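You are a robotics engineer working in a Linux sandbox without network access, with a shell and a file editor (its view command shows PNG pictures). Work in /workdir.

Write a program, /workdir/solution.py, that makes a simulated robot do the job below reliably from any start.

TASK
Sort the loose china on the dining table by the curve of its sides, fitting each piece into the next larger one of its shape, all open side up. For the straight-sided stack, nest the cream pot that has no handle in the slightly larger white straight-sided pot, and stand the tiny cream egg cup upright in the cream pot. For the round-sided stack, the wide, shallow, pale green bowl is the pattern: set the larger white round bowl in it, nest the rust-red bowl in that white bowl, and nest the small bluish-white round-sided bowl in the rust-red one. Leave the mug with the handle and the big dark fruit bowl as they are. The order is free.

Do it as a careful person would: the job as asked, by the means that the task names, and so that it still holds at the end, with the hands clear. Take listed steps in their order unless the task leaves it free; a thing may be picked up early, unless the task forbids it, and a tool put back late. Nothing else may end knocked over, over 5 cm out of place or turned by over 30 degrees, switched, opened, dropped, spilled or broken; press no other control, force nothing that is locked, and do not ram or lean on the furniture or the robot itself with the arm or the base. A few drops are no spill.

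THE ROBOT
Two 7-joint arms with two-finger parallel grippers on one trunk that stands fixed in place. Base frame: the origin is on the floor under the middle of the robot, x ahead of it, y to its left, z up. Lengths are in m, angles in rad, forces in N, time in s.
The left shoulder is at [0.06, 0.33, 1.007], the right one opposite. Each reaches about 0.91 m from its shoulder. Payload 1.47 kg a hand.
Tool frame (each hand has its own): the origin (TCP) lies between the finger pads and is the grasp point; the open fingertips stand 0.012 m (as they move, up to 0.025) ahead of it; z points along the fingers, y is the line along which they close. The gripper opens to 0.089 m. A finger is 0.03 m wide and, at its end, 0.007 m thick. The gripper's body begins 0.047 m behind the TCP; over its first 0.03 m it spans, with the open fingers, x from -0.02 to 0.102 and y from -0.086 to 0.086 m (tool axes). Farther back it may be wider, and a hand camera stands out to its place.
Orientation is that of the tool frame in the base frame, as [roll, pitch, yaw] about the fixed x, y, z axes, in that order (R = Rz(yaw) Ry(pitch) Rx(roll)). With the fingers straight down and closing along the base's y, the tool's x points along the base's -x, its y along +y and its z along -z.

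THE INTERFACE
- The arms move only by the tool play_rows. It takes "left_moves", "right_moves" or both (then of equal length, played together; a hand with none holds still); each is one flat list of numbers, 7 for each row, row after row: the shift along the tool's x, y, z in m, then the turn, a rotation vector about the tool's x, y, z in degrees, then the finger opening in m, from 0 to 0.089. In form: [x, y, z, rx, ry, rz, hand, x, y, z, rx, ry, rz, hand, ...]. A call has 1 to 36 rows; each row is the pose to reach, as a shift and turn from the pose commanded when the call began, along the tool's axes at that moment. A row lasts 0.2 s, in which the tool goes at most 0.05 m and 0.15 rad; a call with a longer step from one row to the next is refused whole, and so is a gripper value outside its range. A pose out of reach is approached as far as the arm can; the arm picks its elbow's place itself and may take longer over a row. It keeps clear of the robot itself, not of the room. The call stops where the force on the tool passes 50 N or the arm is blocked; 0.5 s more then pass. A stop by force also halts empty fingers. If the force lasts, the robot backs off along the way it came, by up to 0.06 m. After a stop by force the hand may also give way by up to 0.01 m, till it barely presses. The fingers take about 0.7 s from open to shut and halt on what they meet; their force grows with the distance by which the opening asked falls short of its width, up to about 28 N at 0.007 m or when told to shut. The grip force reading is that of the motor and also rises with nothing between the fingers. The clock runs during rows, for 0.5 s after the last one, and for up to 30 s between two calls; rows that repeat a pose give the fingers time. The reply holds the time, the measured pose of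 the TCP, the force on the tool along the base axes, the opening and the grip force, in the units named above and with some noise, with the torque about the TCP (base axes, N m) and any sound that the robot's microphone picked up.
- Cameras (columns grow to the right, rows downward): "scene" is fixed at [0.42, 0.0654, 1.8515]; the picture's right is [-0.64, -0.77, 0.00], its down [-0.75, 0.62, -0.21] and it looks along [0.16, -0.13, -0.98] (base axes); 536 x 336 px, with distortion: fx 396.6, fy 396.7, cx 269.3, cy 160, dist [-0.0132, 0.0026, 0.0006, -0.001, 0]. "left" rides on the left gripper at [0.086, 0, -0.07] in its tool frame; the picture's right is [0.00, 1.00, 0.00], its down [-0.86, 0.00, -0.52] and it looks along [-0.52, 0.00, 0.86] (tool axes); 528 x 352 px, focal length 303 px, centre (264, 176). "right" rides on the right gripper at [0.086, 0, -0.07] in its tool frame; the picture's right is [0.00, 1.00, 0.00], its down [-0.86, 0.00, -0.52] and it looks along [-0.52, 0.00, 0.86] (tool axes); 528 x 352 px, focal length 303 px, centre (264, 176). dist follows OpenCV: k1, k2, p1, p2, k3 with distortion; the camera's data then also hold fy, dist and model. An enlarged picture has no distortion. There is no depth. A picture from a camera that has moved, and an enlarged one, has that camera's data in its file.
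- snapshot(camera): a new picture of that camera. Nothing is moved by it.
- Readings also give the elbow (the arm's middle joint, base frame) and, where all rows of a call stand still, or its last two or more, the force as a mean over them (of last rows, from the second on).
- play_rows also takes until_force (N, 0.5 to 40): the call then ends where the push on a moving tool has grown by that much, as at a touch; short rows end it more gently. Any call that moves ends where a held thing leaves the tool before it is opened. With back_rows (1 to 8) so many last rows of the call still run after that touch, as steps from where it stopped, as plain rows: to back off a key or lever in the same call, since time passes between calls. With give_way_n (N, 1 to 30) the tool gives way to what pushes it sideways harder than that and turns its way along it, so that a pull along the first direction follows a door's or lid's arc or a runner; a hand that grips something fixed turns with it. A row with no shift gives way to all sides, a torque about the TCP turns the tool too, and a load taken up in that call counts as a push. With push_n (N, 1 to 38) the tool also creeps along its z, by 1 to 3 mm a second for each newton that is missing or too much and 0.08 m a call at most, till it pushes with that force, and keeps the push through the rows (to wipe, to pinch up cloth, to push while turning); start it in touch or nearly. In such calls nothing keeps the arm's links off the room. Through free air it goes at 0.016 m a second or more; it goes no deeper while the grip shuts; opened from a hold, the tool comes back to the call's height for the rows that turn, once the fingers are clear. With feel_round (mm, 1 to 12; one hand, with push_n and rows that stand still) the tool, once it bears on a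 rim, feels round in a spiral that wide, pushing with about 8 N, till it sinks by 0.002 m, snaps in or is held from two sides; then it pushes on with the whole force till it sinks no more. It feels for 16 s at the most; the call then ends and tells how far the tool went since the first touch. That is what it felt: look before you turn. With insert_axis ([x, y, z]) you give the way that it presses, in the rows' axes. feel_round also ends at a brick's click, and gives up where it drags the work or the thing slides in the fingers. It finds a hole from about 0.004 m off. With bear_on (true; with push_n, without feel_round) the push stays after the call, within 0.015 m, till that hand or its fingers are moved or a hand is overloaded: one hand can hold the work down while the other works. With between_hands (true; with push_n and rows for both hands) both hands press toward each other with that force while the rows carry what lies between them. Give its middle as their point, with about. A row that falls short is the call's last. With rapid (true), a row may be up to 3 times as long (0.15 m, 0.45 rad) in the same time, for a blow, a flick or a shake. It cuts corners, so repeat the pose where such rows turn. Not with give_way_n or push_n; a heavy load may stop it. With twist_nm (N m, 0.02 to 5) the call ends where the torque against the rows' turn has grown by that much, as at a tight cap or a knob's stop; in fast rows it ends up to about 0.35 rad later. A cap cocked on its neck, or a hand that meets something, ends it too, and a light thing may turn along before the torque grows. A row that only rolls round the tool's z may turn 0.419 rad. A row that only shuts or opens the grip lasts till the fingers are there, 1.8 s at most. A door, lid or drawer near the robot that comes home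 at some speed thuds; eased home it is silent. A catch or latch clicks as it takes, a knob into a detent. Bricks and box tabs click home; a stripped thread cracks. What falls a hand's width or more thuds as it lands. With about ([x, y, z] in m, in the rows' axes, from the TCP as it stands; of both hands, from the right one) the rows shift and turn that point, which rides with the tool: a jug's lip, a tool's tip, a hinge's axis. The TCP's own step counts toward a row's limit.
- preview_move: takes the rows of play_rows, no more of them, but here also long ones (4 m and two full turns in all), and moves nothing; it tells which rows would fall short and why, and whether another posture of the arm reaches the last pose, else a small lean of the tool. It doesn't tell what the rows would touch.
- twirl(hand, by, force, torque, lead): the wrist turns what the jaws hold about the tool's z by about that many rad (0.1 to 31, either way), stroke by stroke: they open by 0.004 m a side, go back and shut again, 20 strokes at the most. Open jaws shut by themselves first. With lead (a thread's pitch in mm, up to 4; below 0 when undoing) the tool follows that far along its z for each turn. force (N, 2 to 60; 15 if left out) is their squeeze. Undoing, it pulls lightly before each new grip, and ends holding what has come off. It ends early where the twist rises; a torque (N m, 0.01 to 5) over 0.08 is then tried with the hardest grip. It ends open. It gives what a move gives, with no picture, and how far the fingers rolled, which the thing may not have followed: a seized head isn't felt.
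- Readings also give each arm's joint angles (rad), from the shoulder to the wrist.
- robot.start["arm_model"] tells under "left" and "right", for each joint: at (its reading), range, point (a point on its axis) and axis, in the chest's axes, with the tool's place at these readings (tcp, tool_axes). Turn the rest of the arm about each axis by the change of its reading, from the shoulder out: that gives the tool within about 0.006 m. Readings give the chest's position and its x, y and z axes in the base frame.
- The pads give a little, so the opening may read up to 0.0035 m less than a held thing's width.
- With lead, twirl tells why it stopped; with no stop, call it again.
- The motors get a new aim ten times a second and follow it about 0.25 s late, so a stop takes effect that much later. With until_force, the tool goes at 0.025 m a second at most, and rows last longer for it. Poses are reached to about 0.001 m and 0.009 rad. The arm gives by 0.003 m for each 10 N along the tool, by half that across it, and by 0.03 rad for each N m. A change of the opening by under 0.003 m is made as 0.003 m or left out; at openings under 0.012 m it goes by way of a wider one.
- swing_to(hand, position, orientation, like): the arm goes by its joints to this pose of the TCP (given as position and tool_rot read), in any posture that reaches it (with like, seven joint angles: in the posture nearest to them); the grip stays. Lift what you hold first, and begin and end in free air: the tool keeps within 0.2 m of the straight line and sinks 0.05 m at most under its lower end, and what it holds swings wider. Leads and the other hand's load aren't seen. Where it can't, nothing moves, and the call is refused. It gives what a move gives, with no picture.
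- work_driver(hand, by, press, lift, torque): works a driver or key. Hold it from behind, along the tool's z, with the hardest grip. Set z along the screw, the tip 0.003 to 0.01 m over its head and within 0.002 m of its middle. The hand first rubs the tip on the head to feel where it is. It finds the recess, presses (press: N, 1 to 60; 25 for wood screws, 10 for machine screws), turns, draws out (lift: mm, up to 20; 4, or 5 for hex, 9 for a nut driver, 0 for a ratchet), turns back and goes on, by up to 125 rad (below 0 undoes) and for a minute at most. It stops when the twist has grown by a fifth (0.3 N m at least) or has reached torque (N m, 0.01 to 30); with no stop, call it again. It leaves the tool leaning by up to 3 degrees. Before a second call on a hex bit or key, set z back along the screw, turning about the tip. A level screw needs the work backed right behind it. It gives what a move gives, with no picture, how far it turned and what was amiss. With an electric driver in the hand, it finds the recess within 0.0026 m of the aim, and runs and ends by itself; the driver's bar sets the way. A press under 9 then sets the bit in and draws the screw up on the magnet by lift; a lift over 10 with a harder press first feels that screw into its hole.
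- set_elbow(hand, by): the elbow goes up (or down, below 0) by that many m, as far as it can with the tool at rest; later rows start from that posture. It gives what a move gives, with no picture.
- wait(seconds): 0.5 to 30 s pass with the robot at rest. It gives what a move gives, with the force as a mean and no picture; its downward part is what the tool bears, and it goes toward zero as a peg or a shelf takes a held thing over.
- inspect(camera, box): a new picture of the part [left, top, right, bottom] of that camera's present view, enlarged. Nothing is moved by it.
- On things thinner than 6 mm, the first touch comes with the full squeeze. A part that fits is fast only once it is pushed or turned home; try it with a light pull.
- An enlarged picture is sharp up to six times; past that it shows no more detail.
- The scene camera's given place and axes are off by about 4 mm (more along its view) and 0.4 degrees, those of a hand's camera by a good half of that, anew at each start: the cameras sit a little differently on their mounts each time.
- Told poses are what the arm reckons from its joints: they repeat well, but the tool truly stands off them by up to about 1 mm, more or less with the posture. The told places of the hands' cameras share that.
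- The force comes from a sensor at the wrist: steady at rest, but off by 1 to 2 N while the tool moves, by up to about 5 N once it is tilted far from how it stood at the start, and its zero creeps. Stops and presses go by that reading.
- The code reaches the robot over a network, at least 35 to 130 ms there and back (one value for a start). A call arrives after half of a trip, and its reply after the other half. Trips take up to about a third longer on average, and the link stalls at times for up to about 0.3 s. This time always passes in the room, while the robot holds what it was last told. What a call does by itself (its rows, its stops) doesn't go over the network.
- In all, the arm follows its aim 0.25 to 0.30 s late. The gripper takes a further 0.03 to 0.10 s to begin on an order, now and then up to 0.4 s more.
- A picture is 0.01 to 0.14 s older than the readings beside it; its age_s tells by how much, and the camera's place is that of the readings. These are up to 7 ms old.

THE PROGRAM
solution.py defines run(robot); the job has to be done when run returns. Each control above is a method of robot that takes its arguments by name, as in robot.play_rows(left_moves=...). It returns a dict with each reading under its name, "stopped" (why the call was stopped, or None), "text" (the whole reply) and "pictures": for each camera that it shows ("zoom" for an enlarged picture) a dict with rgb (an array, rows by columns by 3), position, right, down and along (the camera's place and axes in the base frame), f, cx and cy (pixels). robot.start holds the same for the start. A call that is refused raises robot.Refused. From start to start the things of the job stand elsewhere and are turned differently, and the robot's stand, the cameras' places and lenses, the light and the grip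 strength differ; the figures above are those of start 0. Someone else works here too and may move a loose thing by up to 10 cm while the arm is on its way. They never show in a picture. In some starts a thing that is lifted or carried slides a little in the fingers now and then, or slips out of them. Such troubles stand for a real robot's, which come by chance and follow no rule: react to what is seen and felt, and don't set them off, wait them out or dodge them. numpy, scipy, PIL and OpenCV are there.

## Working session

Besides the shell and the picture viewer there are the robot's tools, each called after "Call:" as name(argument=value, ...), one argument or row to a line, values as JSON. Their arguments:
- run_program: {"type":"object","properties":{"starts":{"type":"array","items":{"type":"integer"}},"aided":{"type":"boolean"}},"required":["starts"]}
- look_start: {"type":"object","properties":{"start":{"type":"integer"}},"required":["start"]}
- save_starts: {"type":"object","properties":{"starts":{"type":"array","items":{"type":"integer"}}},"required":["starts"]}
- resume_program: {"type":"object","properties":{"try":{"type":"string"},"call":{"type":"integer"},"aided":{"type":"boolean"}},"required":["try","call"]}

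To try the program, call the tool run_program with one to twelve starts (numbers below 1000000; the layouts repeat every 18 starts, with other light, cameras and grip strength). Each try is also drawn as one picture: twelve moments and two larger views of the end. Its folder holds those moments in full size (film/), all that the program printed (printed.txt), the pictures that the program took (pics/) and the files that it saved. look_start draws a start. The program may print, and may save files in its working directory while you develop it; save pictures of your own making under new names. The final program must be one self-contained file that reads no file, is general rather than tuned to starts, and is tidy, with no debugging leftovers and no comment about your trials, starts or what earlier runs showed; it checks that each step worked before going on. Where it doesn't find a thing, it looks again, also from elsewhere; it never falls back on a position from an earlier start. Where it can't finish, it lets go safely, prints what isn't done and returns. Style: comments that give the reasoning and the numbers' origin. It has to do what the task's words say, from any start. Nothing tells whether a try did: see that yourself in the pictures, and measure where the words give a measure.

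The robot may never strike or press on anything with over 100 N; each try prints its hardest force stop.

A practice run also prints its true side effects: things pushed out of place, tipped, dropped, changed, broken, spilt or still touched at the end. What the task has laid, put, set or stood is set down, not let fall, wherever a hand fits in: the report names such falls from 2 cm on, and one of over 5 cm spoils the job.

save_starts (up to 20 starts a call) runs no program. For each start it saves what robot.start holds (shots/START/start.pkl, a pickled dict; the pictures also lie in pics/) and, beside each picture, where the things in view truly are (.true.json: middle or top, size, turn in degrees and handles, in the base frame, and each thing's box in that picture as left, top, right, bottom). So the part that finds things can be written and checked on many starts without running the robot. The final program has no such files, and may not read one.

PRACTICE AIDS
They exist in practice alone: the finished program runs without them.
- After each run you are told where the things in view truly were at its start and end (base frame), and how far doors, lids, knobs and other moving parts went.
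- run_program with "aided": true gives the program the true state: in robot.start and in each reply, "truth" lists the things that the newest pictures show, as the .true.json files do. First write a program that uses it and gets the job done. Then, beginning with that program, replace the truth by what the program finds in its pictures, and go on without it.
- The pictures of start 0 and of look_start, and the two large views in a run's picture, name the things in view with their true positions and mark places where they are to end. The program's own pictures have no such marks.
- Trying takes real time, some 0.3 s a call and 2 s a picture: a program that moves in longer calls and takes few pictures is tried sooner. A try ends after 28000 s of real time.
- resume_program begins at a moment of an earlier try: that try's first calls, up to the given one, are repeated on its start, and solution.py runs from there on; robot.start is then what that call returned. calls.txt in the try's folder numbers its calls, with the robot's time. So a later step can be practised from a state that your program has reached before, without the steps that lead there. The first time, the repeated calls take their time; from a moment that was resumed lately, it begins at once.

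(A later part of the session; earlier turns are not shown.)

```bash
cd /workdir; ls; wc -l src/*; cat build.sh; grep -v SURVEY runs/018_start29/printed.txt | cut -c1-220 | head -150
```

```text
build.sh
dev
pics
runs
shots
solution.py
src
start0
  142 src/p1_things.py
  206 src/p2_see.py
   64 src/p3_find.py
  103 src/p4_survey.py
  202 src/p5_arm.py
  193 src/p6_plan.py
  281 src/p7_job.py
 1191 total
#!/bin/sh
cd /workdir; if [ "$1" = dev ]; then cat src/p*.py dev/wrap.py $2 > solution.py; else cat src/p*.py > solution.py; fi; python3 -m py_compile solution.py && rm -rf __pycache__; wc -l solution.py
   #1 t4.8 swing l 0r p[0.3795, 0.5802, 1.0303] F[0.1, 0.3, -0.1] q[-2.3, 0.9, 2.1, 2.1, -0.7, 1.6, 0.6] op 0.0887 0.1 
   #2 t9.3 swing r 0r p[0.3794, -0.5804, 1.0297] F[0.2, 0.0, -0.6] q[-2.3, 0.9, 2.1, 2.1, -0.7, 1.6, 0.6] op 0.0887 0.1 
   #12 t16.8 play_ l 17r p[0.6129, 0.0555, 0.9475] F[-0.4, -0.1, 0.1] q[-0.3, 0.5, 1.0, 1.7, -0.6, 0.9, 1.9] op 0.0887 0.0 
     fit #13 cream pot at [0.647 0.038 0.817] moved [4.3 5.2 1.6] tilt 0.4 score 0.64 seen 1.00 err [0.1 0.7 1.2] true tilt 0
   #14 t20.2 swing l 0r p[0.3801, 0.5803, 1.0296] F[0.0, 0.1, -0.1] q[-2.3, 0.9, 2.1, 2.1, -0.7, 1.6, 0.6] op 0.0887 0.1 
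   #16 t24.6 play_ r 19r p[0.7256, -0.0389, 0.9451] F[0.3, -0.3, 0.1] q[-0.3, 0.8, 1.0, 1.5, -1.0, 0.8, 1.3] op 0.0887 0.0 
     fit #17 white pot at [ 0.782 -0.007  0.823] moved [ 1.  -0.8  2.8] tilt 0.6 score 0.72 seen 1.00 err [1.1 0.1 2.8] true tilt 0
     fit #17 white pot at [ 0.782 -0.007  0.823] moved [0.  0.  2.8] tilt 0.7 score 0.72 seen 1.00 err [1.1 0.  2.8] true tilt 0
The right arm sets the cream pot in the white pot.
  PLAN right side -1 slant 20 pick 42 put -6 cost 3.4
   #19 t28.5 play_ r 10r p[0.6724, 0.0001, 0.9143] F[-0.3, 0.4, 0.1] q[-0.3, 1.0, 1.2, 1.4, -0.9, 1.0, 0.2] op 0.0239 0.0 | [0.647, 0.037, 0.788] tilt 0 z [0.76, 0.815] 
     fit #20 cream pot at [0.647 0.038 0.817] moved [ 0.6 -0.2  0.2] tilt 0.3 score 0.64 seen 0.83 err [0.6 0.5 1.4] true tilt 0
   #21 t29.8 play_ r 2r p[0.6698, 0.003, 0.8607] F[0.0, -0.1, 0.1] q[-0.3, 1.1, 1.2, 1.4, -1.0, 0.9, 0.2] op 0.0239 0.1 | [0.589, 0.036, 0.788] tilt 0 z [0.76, 0.815] 
     fit #22 cream pot at [0.646 0.036 0.818] moved [-1.3 -1.8  1.2] tilt 0.5 score 0.08 seen 0.82 err [57.1 -0.4  2.6] true tilt 0
     fit #22 cream pot at [0.646 0.036 0.819] moved [-1.2 -1.9  1.6] tilt 0.6 score 0.09 seen 0.82 err [57.3 -0.6  3.1] true tilt 0
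Setback: the cream pot is not where it was.
   #23 t31.8 play_ r 5r p[0.6571, -0.004, 0.9099] F[-0.1, 0.1, -0.1] q[-0.4, 1.0, 1.3, 1.5, -0.9, 1.0, 0.2] op 0.0239 0.1 | [0.561, 0.035, 0.788] tilt 0 z [0.76, 0.815] 
   #24 t34.7 swing r 0r p[0.3799, -0.5797, 1.0301] F[-0.2, -0.2, 0.0] q[-2.3, 0.9, 2.1, 2.1, -0.7, 1.6, 0.6] op 0.0239 0.0 | [0.561, 0.035, 0.788] tilt 0 z [0.76, 0.815] 
   #34 t43.2 play_ l 17r p[0.5692, 0.0331, 0.9549] F[0.2, -0.2, 0.1] q[-0.3, 0.8, 1.2, 1.5, -0.7, 1.4, 0.4] op 0.0887 0.0 
     fit #35 cream pot at [0.561 0.036 0.815] moved [-0.7  1.   0.3] tilt 0.7 score 0.66 seen 1.00 err [-0.2  1.5 -0.4] true tilt 0
   #36 t47.3 swing l 0r p[0.3804, 0.5798, 1.0298] F[-0.1, -0.1, 0.1] q[-2.3, 0.9, 2.1, 2.1, -0.8, 1.6, 0.6] op 0.0887 0.2 
   #38 t52.5 play_ r 19r p[0.726, -0.04, 0.9447] F[0.0, 0.3, 0.0] q[-0.3, 0.8, 1.0, 1.5, -1.0, 0.8, 1.3] op 0.0887 0.1 
     fit #39 white pot at [ 0.782 -0.007  0.822] moved [ 0.8 -1.1  2.3] tilt 0.7 score 0.71 seen 1.00 err [1.1 0.2 2.3] true tilt 0
     fit #39 white pot at [ 0.782 -0.007  0.822] moved [-0.   0.   2.2] tilt 0.7 score 0.71 seen 1.00 err [1.1 0.2 2.2] true tilt 0
The right arm sets the cream pot in the white pot.
  PLAN right side 1 slant 20 pick 16 put 54 cost 3.5
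   #41 t59.3 play_ r 7r p[0.5427, 0.0776, 0.9143] F[0.1, -0.2, -0.2] q[-0.0, 0.7, 1.1, 1.7, -1.0, 1.1, 1.1] op 0.0236 0.1 | [0.561, 0.035, 0.788] tilt 0 z [0.76, 0.815] 
     fit #42 cream pot at [0.562 0.035 0.816] moved [ 1.  -1.   1.3] tilt 0.7 score 0.63 seen 0.85 err [0.7 0.5 0.9] true tilt 0
   #43 t60.6 play_ r 2r p[0.5442, 0.074, 0.8601] F[-0.1, 0.4, 0.5] q[-0.0, 0.8, 1.0, 1.7, -1.1, 1.0, 1.2] op 0.0236 0.1 | [0.561, 0.035, 0.788] tilt 0 z [0.76, 0.815] 
     fit #44 cream pot at [0.562 0.035 0.818] moved [-0.1  0.   1.3] tilt 0.5 score 0.61 seen 0.81 err [0.7 0.3 2.3] true tilt 0
   #45 t62.4 play_ r 1r p[0.5451, 0.0723, 0.8533] F[-0.3, 0.1, 0.1] q[-0.0, 0.8, 1.0, 1.7, -1.1, 1.0, 1.2] op 0.0239 0.1 | [0.561, 0.035, 0.788] tilt 0 z [0.76, 0.815] 
   #46 t64.2 play_ r 6r p[0.5442, 0.0699, 0.8309] F[0.2, 0.0, 0.0] q[0.0, 0.8, 1.0, 1.7, -1.2, 1.0, 1.2] op 0.0236 0.0 | [0.561, 0.035, 0.788] tilt 0 z [0.76, 0.815] 
   #47 t65.2 play_ r 1r p[0.5441, 0.0699, 0.8306] F[-0.4, 0.3, 0.1] q[0.0, 0.8, 1.0, 1.7, -1.2, 1.0, 1.2] op 0.0076 28.0 | [0.557, 0.034, 0.789] tilt 2 z [0.759, 0.818] 
   #48 t66.2 play_ r 2r p[0.5445, 0.0698, 0.8485] F[-0.2, -0.3, -1.9] q[-0.0, 0.8, 1.0, 1.7, -1.1, 1.0, 1.2] op 0.0076 28.1 | [0.558, 0.034, 0.807] tilt 2 z [0.777, 0.836] 
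     fit #49 cream pot at [0.558 0.035 0.836] moved [-3.8 -0.3  0.5] tilt 2.4 score 0.66 seen 0.74 err [1.2 0.2 1.8] true tilt 2
   #50 t70.0 play_ r 14r p[0.7493, 0.0113, 0.9105] F[-0.2, 0.5, -1.4] q[0.0, 1.2, 1.1, 0.8, -0.9, 1.2, -0.2] op 0.0076 28.2 | [0.78, -0.007, 0.867] tilt 1 z [0.838, 0.895] 
     fit #51 cream pot at [ 0.782 -0.008  0.897] moved [ 0.4 -0.3  0.2] tilt 1.2 score 0.62 seen 0.76 err [ 1.1 -0.9  2.4] true tilt 1
     fit #51 white pot at [ 0.782 -0.007  0.82 ] moved [0.3 0.1 0.3] tilt 0.1 score 0.70 seen 0.42 err [1.3 0.1 0.3] true tilt 0
   #52 t71.3 play_ r 1r p[0.7526, 0.01, 0.9102] F[-0.1, -0.3, -1.9] q[0.0, 1.2, 1.1, 0.8, -1.0, 1.1, -0.2] op 0.0076 28.7 | [0.784, -0.008, 0.867] tilt 1 z [0.839, 0.895] 
   #53 t75.7 play_ r 21r p[0.7526, 0.0102, 0.8411] F[0.3, -0.1, -1.0] q[-0.0, 1.3, 1.1, 0.9, -1.0, 1.0, -0.1] op 0.0076 27.8 | [0.784, -0.008, 0.798] tilt 0 z [0.77, 0.826] stopped in row 19 (right hand): the force on th
   #54 t76.7 play_ r 1r p[0.7531, 0.0097, 0.8419] F[1.3, -0.8, 1.6] q[-0.0, 1.3, 1.1, 0.9, -1.0, 1.0, -0.1] op 0.0164 0.1 | [0.782, -0.006, 0.793] tilt 0 z [0.765, 0.82] 
   #55 t78.9 play_ r 8r p[0.7482, 0.0148, 0.9261] F[0.2, -0.1, 0.1] q[0.0, 1.2, 1.1, 0.8, -0.9, 1.2, -0.2] op 0.0167 0.0 | [0.78, -0.006, 0.793] tilt 0 z [0.765, 0.82] 
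     fit #56 cream pot at [ 0.782 -0.006  0.825] moved [-0.1  1.2  4.8] tilt 1.2 score 0.76 seen 0.85 err [2.4 0.2 4.3] true tilt 0
   #57 t82.6 swing r 0r p[0.3797, -0.5799, 1.0304] F[-0.1, -0.4, -0.2] q[-2.3, 0.9, 2.1, 2.1, -0.7, 1.6, 0.6] op 0.0167 0.0 | [0.78, -0.006, 0.793] tilt 0 z [0.765, 0.82] 
   #66 t89.6 play_ l 14r p[0.5493, 0.1432, 0.9491] F[0.1, -0.3, 0.2] q[-0.8, 0.7, 1.4, 1.8, -0.7, 1.3, 0.5] op 0.0887 0.1 
     fit #67 egg cup at [0.542 0.146 0.809] moved [-1.   0.6  0.2] tilt 0.2 score 0.66 seen 1.00 err [0.  0.6 0.6] true tilt 0
   #68 t93.2 swing l 0r p[0.3797, 0.5804, 1.0305] F[0.0, 0.1, -0.1] q[-2.2, 0.9, 2.1, 2.1, -0.8, 1.6, 0.7] op 0.0887 0.1 
   #70 t98.4 play_ r 19r p[0.7221, -0.038, 0.9446] F[0.2, -0.1, -0.2] q[-0.3, 0.8, 1.0, 1.5, -1.0, 0.8, 1.3] op 0.0884 0.1 
     fit #71 cream pot at [ 0.781 -0.006  0.823] moved [ 0.8 -0.6  2.7] tilt 0.6 score 0.75 seen 1.00 err [1.4 0.4 2.5] true tilt 0
     fit #71 white pot at [ 0.778 -0.004  0.822] moved [-3.3  1.8  1.8] tilt 0.6 score 0.71 seen 1.00 err [1.9 0.3 1.8] true tilt 0
     fit #71 cream pot at [ 0.781 -0.006  0.823] moved [ 3.1 -1.9  3. ] tilt 2.0 score 0.76 seen 1.00 err [1.8 0.6 2.5] true tilt 0
The right arm sets the egg cup in the cream pot.
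  PLAN right side 1 slant 25 pick 5 put 34 cost 3.7
   #73 t109.7 play_ r 9r p[0.5313, 0.1719, 0.9032] F[-0.3, -0.2, -0.2] q[0.3, 0.9, 0.9, 1.4, -1.1, 1.2, 1.4] op 0.0236 0.1 | [0.542, 0.145, 0.784] tilt 0 z [0.76, 0.808] 
     fit #74 egg cup at [0.543 0.145 0.807] moved [ 0.7 -0.3 -1.7] tilt 0.4 score 0.67 seen 0.79 err [ 0.7  0.3 -1. ] true tilt 0
   #75 t111.2 play_ r 2r p[0.5324, 0.1659, 0.8504] F[-0.2, 0.0, 0.0] q[0.3, 0.9, 0.8, 1.4, -1.2, 1.1, 1.4] op 0.0236 0.0 | [0.542, 0.145, 0.784] tilt 0 z [0.76, 0.808] 
     fit #76 egg cup at [0.543 0.145 0.808] moved [-0.2 -0.2  0.9] tilt 1.3 score 0.60 seen 0.76 err [ 0.2  0.4 -0.1] true tilt 0
   #77 t112.2 play_ r 1r p[0.5318, 0.1652, 0.8433] F[0.0, 0.2, 0.2] q[0.3, 0.9, 0.9, 1.4, -1.2, 1.1, 1.4] op 0.0236 0.1 | [0.542, 0.145, 0.784] tilt 0 z [0.76, 0.808] 
   #78 t114.2 play_ r 7r p[0.5313, 0.1634, 0.8177] F[0.6, -0.1, 0.3] q[0.3, 0.9, 0.8, 1.4, -1.2, 1.1, 1.5] op 0.0236 0.1 | [0.54, 0.146, 0.785] tilt 4 z [0.759, 0.811] 
   #79 t115.2 play_ r 1r p[0.5316, 0.1636, 0.8189] F[0.5, 0.2, 1.3] q[0.3, 0.9, 0.8, 1.4, -1.2, 1.1, 1.5] op 0.0104 27.3 | [0.539, 0.146, 0.785] tilt 3 z [0.759, 0.811] 
   #80 t116.2 play_ r 2r p[0.5312, 0.1633, 0.8356] F[-0.1, -0.1, -0.9] q[0.3, 0.9, 0.9, 1.4, -1.2, 1.1, 1.5] op 0.0104 27.7 | [0.538, 0.146, 0.802] tilt 3 z [0.776, 0.828] 
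     fit #81 egg cup at [0.538 0.146 0.828] moved [-4.2  1.2  3.8] tilt 1.5 score 0.59 seen 0.60 err [ 0.7 -0.2  2.4] true tilt 3
   #82 t120.5 play_ r 17r p[0.7669, 0.0084, 0.8978] F[0.0, 0.8, -0.6] q[0.0, 1.2, 1.0, 0.9, -1.0, 1.1, 0.2] op 0.0104 28.3 | [0.781, -0.002, 0.864] tilt 2 z [0.839, 0.889] 
     fit #83 egg cup at [ 0.781 -0.003  0.89 ] moved [-0.   0.1 -0.1] tilt 0.6 score 0.71 seen 0.60 err [ 0.6 -0.3  3.3] true tilt 2
     fit #83 cream pot at [ 0.781 -0.006  0.82 ] moved [0.3 0.1 0.3] tilt 0.1 score 0.75 seen 0.47 err [ 1.2  0.2 -0.2] true tilt 0
   #84 t121.8 play_ r 1r p[0.7698, 0.0021, 0.8983] F[-0.3, 0.3, -0.8] q[0.0, 1.2, 1.0, 0.9, -1.0, 1.1, 0.2] op 0.0104 27.8 | [0.784, -0.008, 0.864] tilt 2 z [0.839, 0.889] 
   #85 t126.4 play_ r 20r p[0.7691, 0.0034, 0.8289] F[-0.2, 0.1, 0.4] q[0.0, 1.2, 0.9, 0.9, -1.0, 0.9, 0.2] op 0.0104 27.8 | [0.783, -0.007, 0.795] tilt 2 z [0.77, 0.82] stopped in row 20 (right hand): the force on the t
   #86 t127.4 play_ r 1r p[0.769, 0.0035, 0.8286] F[-0.3, 0.2, 0.1] q[0.0, 1.2, 0.9, 0.9, -1.0, 0.9, 0.2] op 0.0193 0.1 | [0.783, -0.009, 0.794] tilt 0 z [0.77, 0.818] 
   #87 t129.6 play_ r 8r p[0.7706, 0.0091, 0.9141] F[0.0, -0.2, -0.3] q[0.1, 1.2, 1.0, 0.8, -1.0, 1.1, 0.1] op 0.0193 0.0 | [0.783, -0.009, 0.794] tilt 0 z [0.77, 0.818] 
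     fit #88 egg cup at [ 0.784 -0.009  0.822] moved [ 3.4 -2.8  3.6] tilt 0.7 score 0.79 seen 0.78 err [1.1 0.1 3.6] true tilt 0
   #89 t133.2 swing r 0r p[0.3799, -0.5807, 1.0304] F[0.1, 0.2, 0.0] q[-2.3, 0.9, 2.1, 2.1, -0.7, 1.6, 0.6] op 0.0193 0.0 | [0.783, -0.009, 0.794] tilt 0 z [0.77, 0.818] 
   #97 t140.3 play_ r 19r p[0.7247, -0.0388, 0.9416] F[0.0, -0.9, 0.0] q[-0.3, 0.8, 1.0, 1.5, -1.0, 0.8, 1.3] op 0.0887 0.1 
     fit #98 egg cup at [ 0.786 -0.009  0.82 ] moved [ 1.2 -0.5  1.6] tilt 0.4 score 0.77 seen 1.00 err [ 2.7 -0.1  2.5] true tilt 0
     fit #98 white pot at [ 0.779 -0.005  0.821] moved [-6.8  4.3  0.9] tilt 0.2 score 0.71 seen 1.00 err [ 2.7 -0.8  0.9] true tilt 0
     fit #98 cream pot at [ 0.78  -0.003  0.823] moved [1.  1.9 2.9] tilt 1.1 score 0.77 seen 1.00 err [ 1.8 -0.5  2.4] true tilt 0
     fit #98 egg cup at [ 0.786 -0.009  0.82 ] moved [ 5.8 -6.1  2.3] tilt 1.7 score 0.77 seen 1.00 err [3.  0.4 2.3] true tilt 0
   #99 t144.3 swing r 0r p[0.3801, -0.5805, 1.0301] F[-0.1, -0.1, -0.3] q[-2.3, 0.8, 2.1, 2.1, -0.7, 1.6, 0.6] op 0.0887 0.1 
   #107 t151.6 play_ r 16r p[0.6404, -0.1291, 0.9559] F[-0.2, -0.1, -0.1] q[-0.4, 0.8, 1.2, 1.3, -0.8, 1.5, 0.4] op 0.0887 0.0 
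     fit #108 white bowl at [ 0.631 -0.13   0.818] moved [-1.   0.2  1.1] tilt 0.5 score 0.71 seen 1.00 err [ 1.2 -0.5  1.7] true tilt 0
   #109 t155.6 swing r 0r p[0.3802, -0.5797, 1.0295] F[-0.1, -0.1, -0.3] q[-2.3, 0.8, 2.1, 2.1, -0.7, 1.6, 0.6] op 0.0887 0.0 
   #111 t160.4 play_ l 21r p[0.7743, 0.2087, 0.9425] F[0.2, 0.5, -0.2] q[-0.4, 1.2, 1.4, 1.0, -1.2, 1.4, -1.1] op 0.0887 0.0 
     fit #112 pale green bowl at [0.81  0.21  0.806] moved [-0.4  1.2 -0.5] tilt 0.3 score 0.65 seen 0.83 err [ 0.3  0.5 -0.8] true tilt 0
     fit #112 pale green bowl at [0.81  0.21  0.806] moved [-0.   0.  -1.3] tilt 0.3 score 0.65 seen 0.83 err [ 0.3  0.5 -0.8] true tilt 0
The left arm sets the white bowl in the pale green bowl.
  PLAN left side -1 slant 0 pick -149 put -59 cost 0.9
   #114 t164.2 play_ l 10r p[0.5795, -0.0474, 0.9003] F[0.6, -0.1, -0.1] q[-0.4, 1.2, 1.5, 1.7, -1.3, 1.2, -1.3] op 0.0239 0.0 | [0.63, -0.13, 0.788] tilt 0 z [0.76, 0.816] 
     fit #115 white bowl at [ 0.63  -0.129  0.816] moved [-1.5  1.3 -1.9] tilt 0.3 score 0.63 seen 0.91 err [-0.6  0.9 -0.2] true tilt 0
   #116 t165.5 play_ l 2r p[0.5856, -0.0575, 0.8567] F[0.2, -0.6, 0.3] q[-0.3, 1.3, 1.4, 1.6, -1.3, 1.1, -1.3] op 0.0239 0.1 | [0.63, -0.13, 0.788] tilt 0 z [0.76, 0.816] 
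     fit #117 white bowl at [ 0.629 -0.13   0.817] moved [-0.2 -0.9  1.1] tilt 0.2 score 0.65 seen 0.86 err [-0.7 -0.   1. ] true tilt 0
   #118 t166.6 play_ l 1r p[0.5879, -0.0602, 0.849] F[0.3, -0.6, -0.4] q[-0.3, 1.3, 1.4, 1.6, -1.3, 1.1, -1.3] op 0.0239 0.0 | [0.63, -0.13, 0.788] tilt 0 z [0.76, 0.816] 
   #119 t168.8 play_ l 8r p[0.5914, -0.0685, 0.8209] F[0.6, -0.4, -0.1] q[-0.3, 1.3, 1.4, 1.6, -1.4, 1.1, -1.3] op 0.0239 0.0 | [0.63, -0.13, 0.788] tilt 0 z [0.76, 0.816] 
   #120 t169.8 play_ l 1r p[0.5919, -0.0683, 0.8214] F[1.4, -0.3, 0.8] q[-0.3, 1.3, 1.4, 1.6, -1.4, 1.1, -1.3] op 0.0065 27.8 | [0.63, -0.131, 0.788] tilt 1 z [0.759, 0.817] 
   #121 t170.8 play_ l 2r p[0.5914, -0.0677, 0.839] F[0.8, -0.1, -2.3] q[-0.3, 1.3, 1.4, 1.6, -1.4, 1.1, -1.3] op 0.0065 27.9 | [0.629, -0.13, 0.804] tilt 2 z [0.772, 0.836] 
     fit #122 white bowl at [ 0.629 -0.131  0.832] moved [ 0.4 -0.9 -1.6] tilt 2.4 score 0.48 seen 0.57 err [-0.4  0.5  0.2] true tilt 2
     fit #122 white bowl at [ 0.632 -0.136  0.837] moved [-0.1 -6.1  1.8] tilt 9.4 score 0.46 seen 0.36 err [ 7.7 -5.3  5.5] true tilt 2
   #123 t176.9 play_ l 24r p[0.6694, 0.1381, 0.888] F[0.2, 0.1, -3.0] q[-0.6, 1.0, 1.4, 1.7, -1.4, 1.2, -0.3] op 0.0065 28.1 | [0.741, 0.156, 0.856] tilt 1 z [0.826, 0.885] 
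   #124 t178.7 play_ l 5r p[0.747, 0.1731, 0.8892] F[0.0, 0.3, -1.6] q[-0.4, 1.1, 1.2, 1.3, -1.3, 1.3, -0.2] op 0.0065 28.0 | [0.81, 0.211, 0.857] tilt 0 z [0.828, 0.885] 
     fit #125 white bowl at [0.81  0.211 0.885] moved [ 0.1 -0.1 -0.7] tilt 0.2 score 0.65 seen 0.57 err [-0.  -0.1 -0.2] true tilt 0
     fit #125 pale green bowl at [0.81  0.211 0.806] moved [ 0.   0.4 -1.1] tilt 0.4 score 0.49 seen 0.29 err [ 0.2  0.8 -0.6] true tilt 0
     fit #125 pale green bowl at [0.81  0.211 0.806] moved [ 0.1  0.3 -1.2] tilt 0.5 score 0.49 seen 0.29 err [ 0.2  0.7 -0.7] true tilt 0
   #126 t180.2 play_ l 1r p[0.7467, 0.1729, 0.8891] F[-0.1, -0.6, -2.6] q[-0.4, 1.1, 1.2, 1.3, -1.3, 1.3, -0.2] op 0.0065 27.7 | [0.81, 0.21, 0.856] tilt 1 z [0.827, 0.886] 
   #127 t184.3 play_ l 17r p[0.7476, 0.1738, 0.8273] F[-0.1, -0.8, -1.5] q[-0.4, 1.2, 1.2, 1.3, -1.4, 1.2, -0.2] op 0.0065 28.0 | [0.811, 0.211, 0.795] tilt 0 z [0.767, 0.824] stopped in row 17 (left hand): the force on 
   #128 t185.3 play_ l 1r p[0.7477, 0.1739, 0.8274] F[0.0, -0.3, 0.1] q[-0.4, 1.2, 1.2, 1.3, -1.4, 1.2, -0.2] op 0.016 0.0 | [0.811, 0.211, 0.795] tilt 0 z [0.767, 0.823] 
   #129 t187.5 play_ l 8r p[0.7222, 0.1602, 0.9069] F[0.2, -0.5, -0.1] q[-0.4, 1.0, 1.3, 1.4, -1.3, 1.3, -0.1] op 0.016 0.0 | [0.811, 0.211, 0.795] tilt 0 z [0.767, 0.823] 
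     fit #130 white bowl at [0.811 0.211 0.824] moved [0.7 0.6 0.7] tilt 0.3 score 0.76 seen 0.91 err [ 0.2 -0.1  0.7] true tilt 0
   #131 t190.7 swing l 0r p[0.38, 0.5802, 1.0305] F[0.1, -0.3, 0.1] q[-2.3, 0.8, 2.1, 2.1, -0.7, 1.5, 0.6] op 0.016 0.1 | [0.811, 0.211, 0.795] tilt 0 z [0.767, 0.823] 
   #138 t196.4 play_ l 11r p[0.6168, 0.3111, 0.9619] F[0.2, 0.1, -0.2] q[-1.0, 0.7, 1.4, 1.6, -0.7, 1.4, 0.5] op 0.0887 0.0 
     fit #139 rust-red bowl at [0.609 0.312 0.822] moved [-1.6  0.6  0.8] tilt 1.6 score 0.68 seen 1.00 err [0.  1.6 0.2] true tilt 0
   #141 t199.1 play_ l 8r p[0.7471, 0.2252, 0.9487] F[0.2, -0.7, 0.3] q[-0.7, 0.7, 1.0, 1.6, -1.0, 0.7, 1.3] op 0.0887 0.0 
     fit #142 white bowl at [0.811 0.212 0.825] moved [0.4 0.6 0.6] tilt 0.5 score 0.81 seen 1.00 err [0.1 1.1 1.8] true tilt 0
     fit #142 pale green bowl at [0.81  0.211 0.806] moved [-1.2 -1.5 -1.1] tilt 0.3 score 0.55 seen 1.00 err [-0.2  0.8 -0.6] true tilt 0
     fit #142 white bowl at [0.811 0.212 0.825] moved [1.1 1.5 1.6] tilt 0.7 score 0.81 seen 1.00 err [0.1 1.  1.6] true tilt 0
The left arm sets the rust-red bowl in the white bowl.
  PLAN left side -1 slant 0 pick -2 put -79 cost 0.5
   #144 t203.4 play_ l 8r p[0.6039, 0.2204, 0.9109] F[0.4, -0.2, 0.0] q[-0.6, 0.7, 1.1, 1.7, -0.9, 1.4, 0.8] op 0.0236 0.0 | [0.61, 0.31, 0.791] tilt 0 z [0.76, 0.821] 
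     fit #145 rust-red bowl at [0.611 0.31  0.821] moved [ 1.7 -1.6 -0.2] tilt 1.0 score 0.60 seen 0.92 err [ 1.4  0.  -0. ] true tilt 0
   #146 t204.9 play_ l 2r p[0.607, 0.2331, 0.8624] F[0.0, -0.4, -0.2] q[-0.6, 0.7, 1.1, 1.7, -0.9, 1.3, 0.8] op 0.0236 0.0 | [0.61, 0.31, 0.791] tilt 0 z [0.76, 0.821] 
     fit #147 rust-red bowl at [0.61  0.311 0.821] moved [-0.6  1.  -0.5] tilt 0.5 score 0.64 seen 0.86 err [ 0.5  1.  -0.5] true tilt 0
   #148 t206.0 play_ l 1r p[0.6081, 0.2359, 0.854] F[0.0, -0.3, 0.1] q[-0.6, 0.8, 1.1, 1.7, -1.0, 1.3, 0.8] op 0.0236 0.1 | [0.61, 0.31, 0.791] tilt 0 z [0.76, 0.821] 
   #149 t208.0 play_ l 7r p[0.6077, 0.2429, 0.8284] F[-0.3, -0.4, -0.2] q[-0.6, 0.8, 1.0, 1.8, -1.0, 1.2, 0.8] op 0.0236 0.1 | [0.61, 0.31, 0.791] tilt 0 z [0.76, 0.821] 
   #150 t209.2 play_ l 1r p[0.6077, 0.243, 0.8289] F[0.1, -0.5, 0.6] q[-0.6, 0.8, 1.0, 1.8, -1.0, 1.2, 0.8] op 0.0072 27.5 | [0.61, 0.311, 0.791] tilt 0 z [0.76, 0.822] 
   #151 t210.2 play_ l 2r p[0.6074, 0.243, 0.8463] F[0.0, -0.4, -2.5] q[-0.6, 0.7, 1.1, 1.8, -0.9, 1.3, 0.8] op 0.0072 27.5 | [0.61, 0.31, 0.806] tilt 2 z [0.773, 0.839] 
     fit #152 rust-red bowl at [0.61  0.312 0.836] moved [-0.1  1.1 -1.4] tilt 2.1 score 0.61 seen 0.61 err [-0.3  1.  -0.2] true tilt 2
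   #153 t214.5 play_ l 17r p[0.7432, 0.1992, 0.9134] F[-0.1, -0.7, -2.1] q[-0.5, 1.0, 1.2, 1.3, -1.2, 1.2, -0.6] op 0.0072 27.9 | [0.811, 0.212, 0.875] tilt 1 z [0.843, 0.907] 
     fit #154 rust-red bowl at [0.811 0.212 0.906] moved [-0.6  0.2 -0. ] tilt 0.7 score 0.59 seen 0.60 err [0.5 0.4 0.1] true tilt 1
     fit #154 white bowl at [0.811 0.211 0.823] moved [ 0.1 -1.3  0.2] tilt 0.1 score 0.74 seen 0.46 err [-0.1 -0.1  0.2] true tilt 0
   #155 t215.7 play_ l 1r p[0.743, 0.1971, 0.9126] F[0.3, -0.5, -2.2] q[-0.5, 1.0, 1.2, 1.3, -1.2, 1.2, -0.6] op 0.0072 28.1 | [0.811, 0.209, 0.875] tilt 0 z [0.844, 0.906] 
   #156 t220.2 play_ l 20r p[0.7432, 0.1979, 0.8465] F[-0.3, -0.3, -1.5] q[-0.5, 1.1, 1.1, 1.4, -1.2, 1.1, -0.6] op 0.0072 28.0 | [0.811, 0.21, 0.809] tilt 0 z [0.778, 0.84] stopped in row 20 (left hand): the force on th
   #157 t221.2 play_ l 1r p[0.7437, 0.1975, 0.8485] F[0.7, 0.6, 2.6] q[-0.5, 1.1, 1.1, 1.4, -1.2, 1.1, -0.6] op 0.0167 0.1 | [0.808, 0.21, 0.808] tilt 2 z [0.774, 0.841] 
   #158 t223.4 play_ l 8r p[0.7183, 0.1938, 0.9284] F[0.3, -0.4, -0.2] q[-0.6, 0.9, 1.3, 1.5, -1.1, 1.2, -0.6] op 0.0167 0.1 | [0.791, 0.205, 0.805] tilt 0 z [0.774, 0.835] 
     fit #159 rust-red bowl at [0.81  0.209 0.833] moved [-0.7 -3.  -1.9] tilt 1.7 score 0.18 seen 0.93 err [20.1  4.  -2.4] true tilt 0
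     fit #159 rust-red bowl at [0.791 0.206 0.835] moved [-19.6  -6.3  -0.4] tilt 0.8 score 0.69 seen 0.92 err [ 0.1  0.6 -0.9] true tilt 0
   #160 t226.5 swing l 0r p[0.3797, 0.5799, 1.0296] F[0.2, -0.1, 0.3] q[-2.3, 0.9, 2.1, 2.1, -0.8, 1.6, 0.7] op 0.0167 0.0 | [0.791, 0.205, 0.805] tilt 0 z [0.774, 0.835] 
   #166 t231.8 play_ l 15r p[0.7582, 0.2232, 0.9602] F[0.3, -0.5, 0.7] q[-0.4, 0.9, 0.9, 1.2, -0.8, 1.2, 1.9] op 0.0887 0.2 
     fit #167 rust-red bowl at [0.792 0.206 0.832] moved [ 1.1 -2.6  7.1] tilt 0.4 score 0.62 seen 1.00 err [ 1.4  1.4 -3.4] true tilt 0
   preview left hand would fall short: row 2, 3, 5 (row 2: the arm is stretched; short by 0.002 m and 0.122 rad; another posture of the arm reaches the last pose)
   #170 t236.7 play_ l 20r p[0.759, 0.2092, 0.9611] F[0.3, -0.1, 0.0] q[-0.4, 1.0, 1.2, 1.2, -1.0, 1.3, -0.4] op 0.0884 0.2 
     SEARCH #171 rust-red bowl at [0.791 0.207 0.834] moved [ 0.  -2.3  9.2] tilt 0.9 score 0.67 err [ 0.7  1.8 -1.3] true tilt 0 cpu 6
   #173 t246.2 play_ l 14r p[0.7468, 0.2272, 0.9472] F[-0.2, -0.2, -0.1] q[-0.7, 0.7, 1.0, 1.6, -1.0, 0.7, 1.3] op 0.0887 0.0 
     fit #174 white bowl at [0.791 0.206 0.823] moved [-19.8  -5.7   0.4] tilt 0.4 score 0.77 seen 0.43 err [-0.7  0.4  0.4] true tilt 0
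     fit #174 pale green bowl at [0.809 0.211 0.805] moved [17.7  4.3 -1.7] tilt 0.5 score 0.59 seen 1.00 err [-1.   0.8 -1.2] true tilt 0
     fit #174 white bowl at [0.794 0.207 0.821] moved [-14.5  -3.8  -2.4] tilt 3.1 score 0.74 seen 0.35 err [ 1.4 -0.2 -2.4] true tilt 0
   #175 t249.3 swing l 0r p[0.3794, 0.58, 1.0294] F[0.2, -0.2, 0.1] q[-2.3, 0.8, 2.1, 2.1, -0.7, 1.6, 0.6] op 0.0887 0.1 
   #181 t255.8 play_ r 21r p[0.7525, -0.1424, 0.9413] F[0.3, -0.8, 0.0] q[-0.4, 1.1, 1.3, 1.1, -1.2, 1.3, -1.1] op 0.0887 0.1 
     fit #182 small bluish-white bowl at [ 0.791 -0.14   0.807] moved [ 1.7 -0.1  1.9] tilt 0.5 score 0.66 seen 1.00 err [ 1.2 -0.5  1.3] true tilt 0
   #183 t259.0 swing r 0r p[0.3801, -0.5804, 1.0299] F[-0.3, -0.3, -0.1] q[-2.3, 0.9, 2.1, 2.1, -0.7, 1.6, 0.6] op 0.0887 0.2 
   #185 t263.7 play_ l 16r p[0.7584, 0.2197, 0.9711] F[0.2, -0.5, 0.2] q[-0.4, 0.8, 0.9, 1.2, -0.7, 1.2, 1.9] op 0.0887 0.1 
     fit #186 rust-red bowl at [0.791 0.206 0.835] moved [-1.6  1.2 -0.6] tilt 0.9 score 0.67 seen 1.00 err [ 0.2  1.9 -0.2] true tilt 0
     fit #186 pale green bowl at [0.809 0.211 0.806] moved [18.3  4.4 -1.2] tilt 0.5 score 0.62 seen 0.79 err [-0.4  0.8 -0.7] true tilt 0
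     fit #186 white bowl at [0.795 0.206 0.825] moved [-14.6  -4.8   1.8] tilt 4.4 score 0.68 seen 1.00 err [ 1.6 -1.8  1.9] true tilt 0
```

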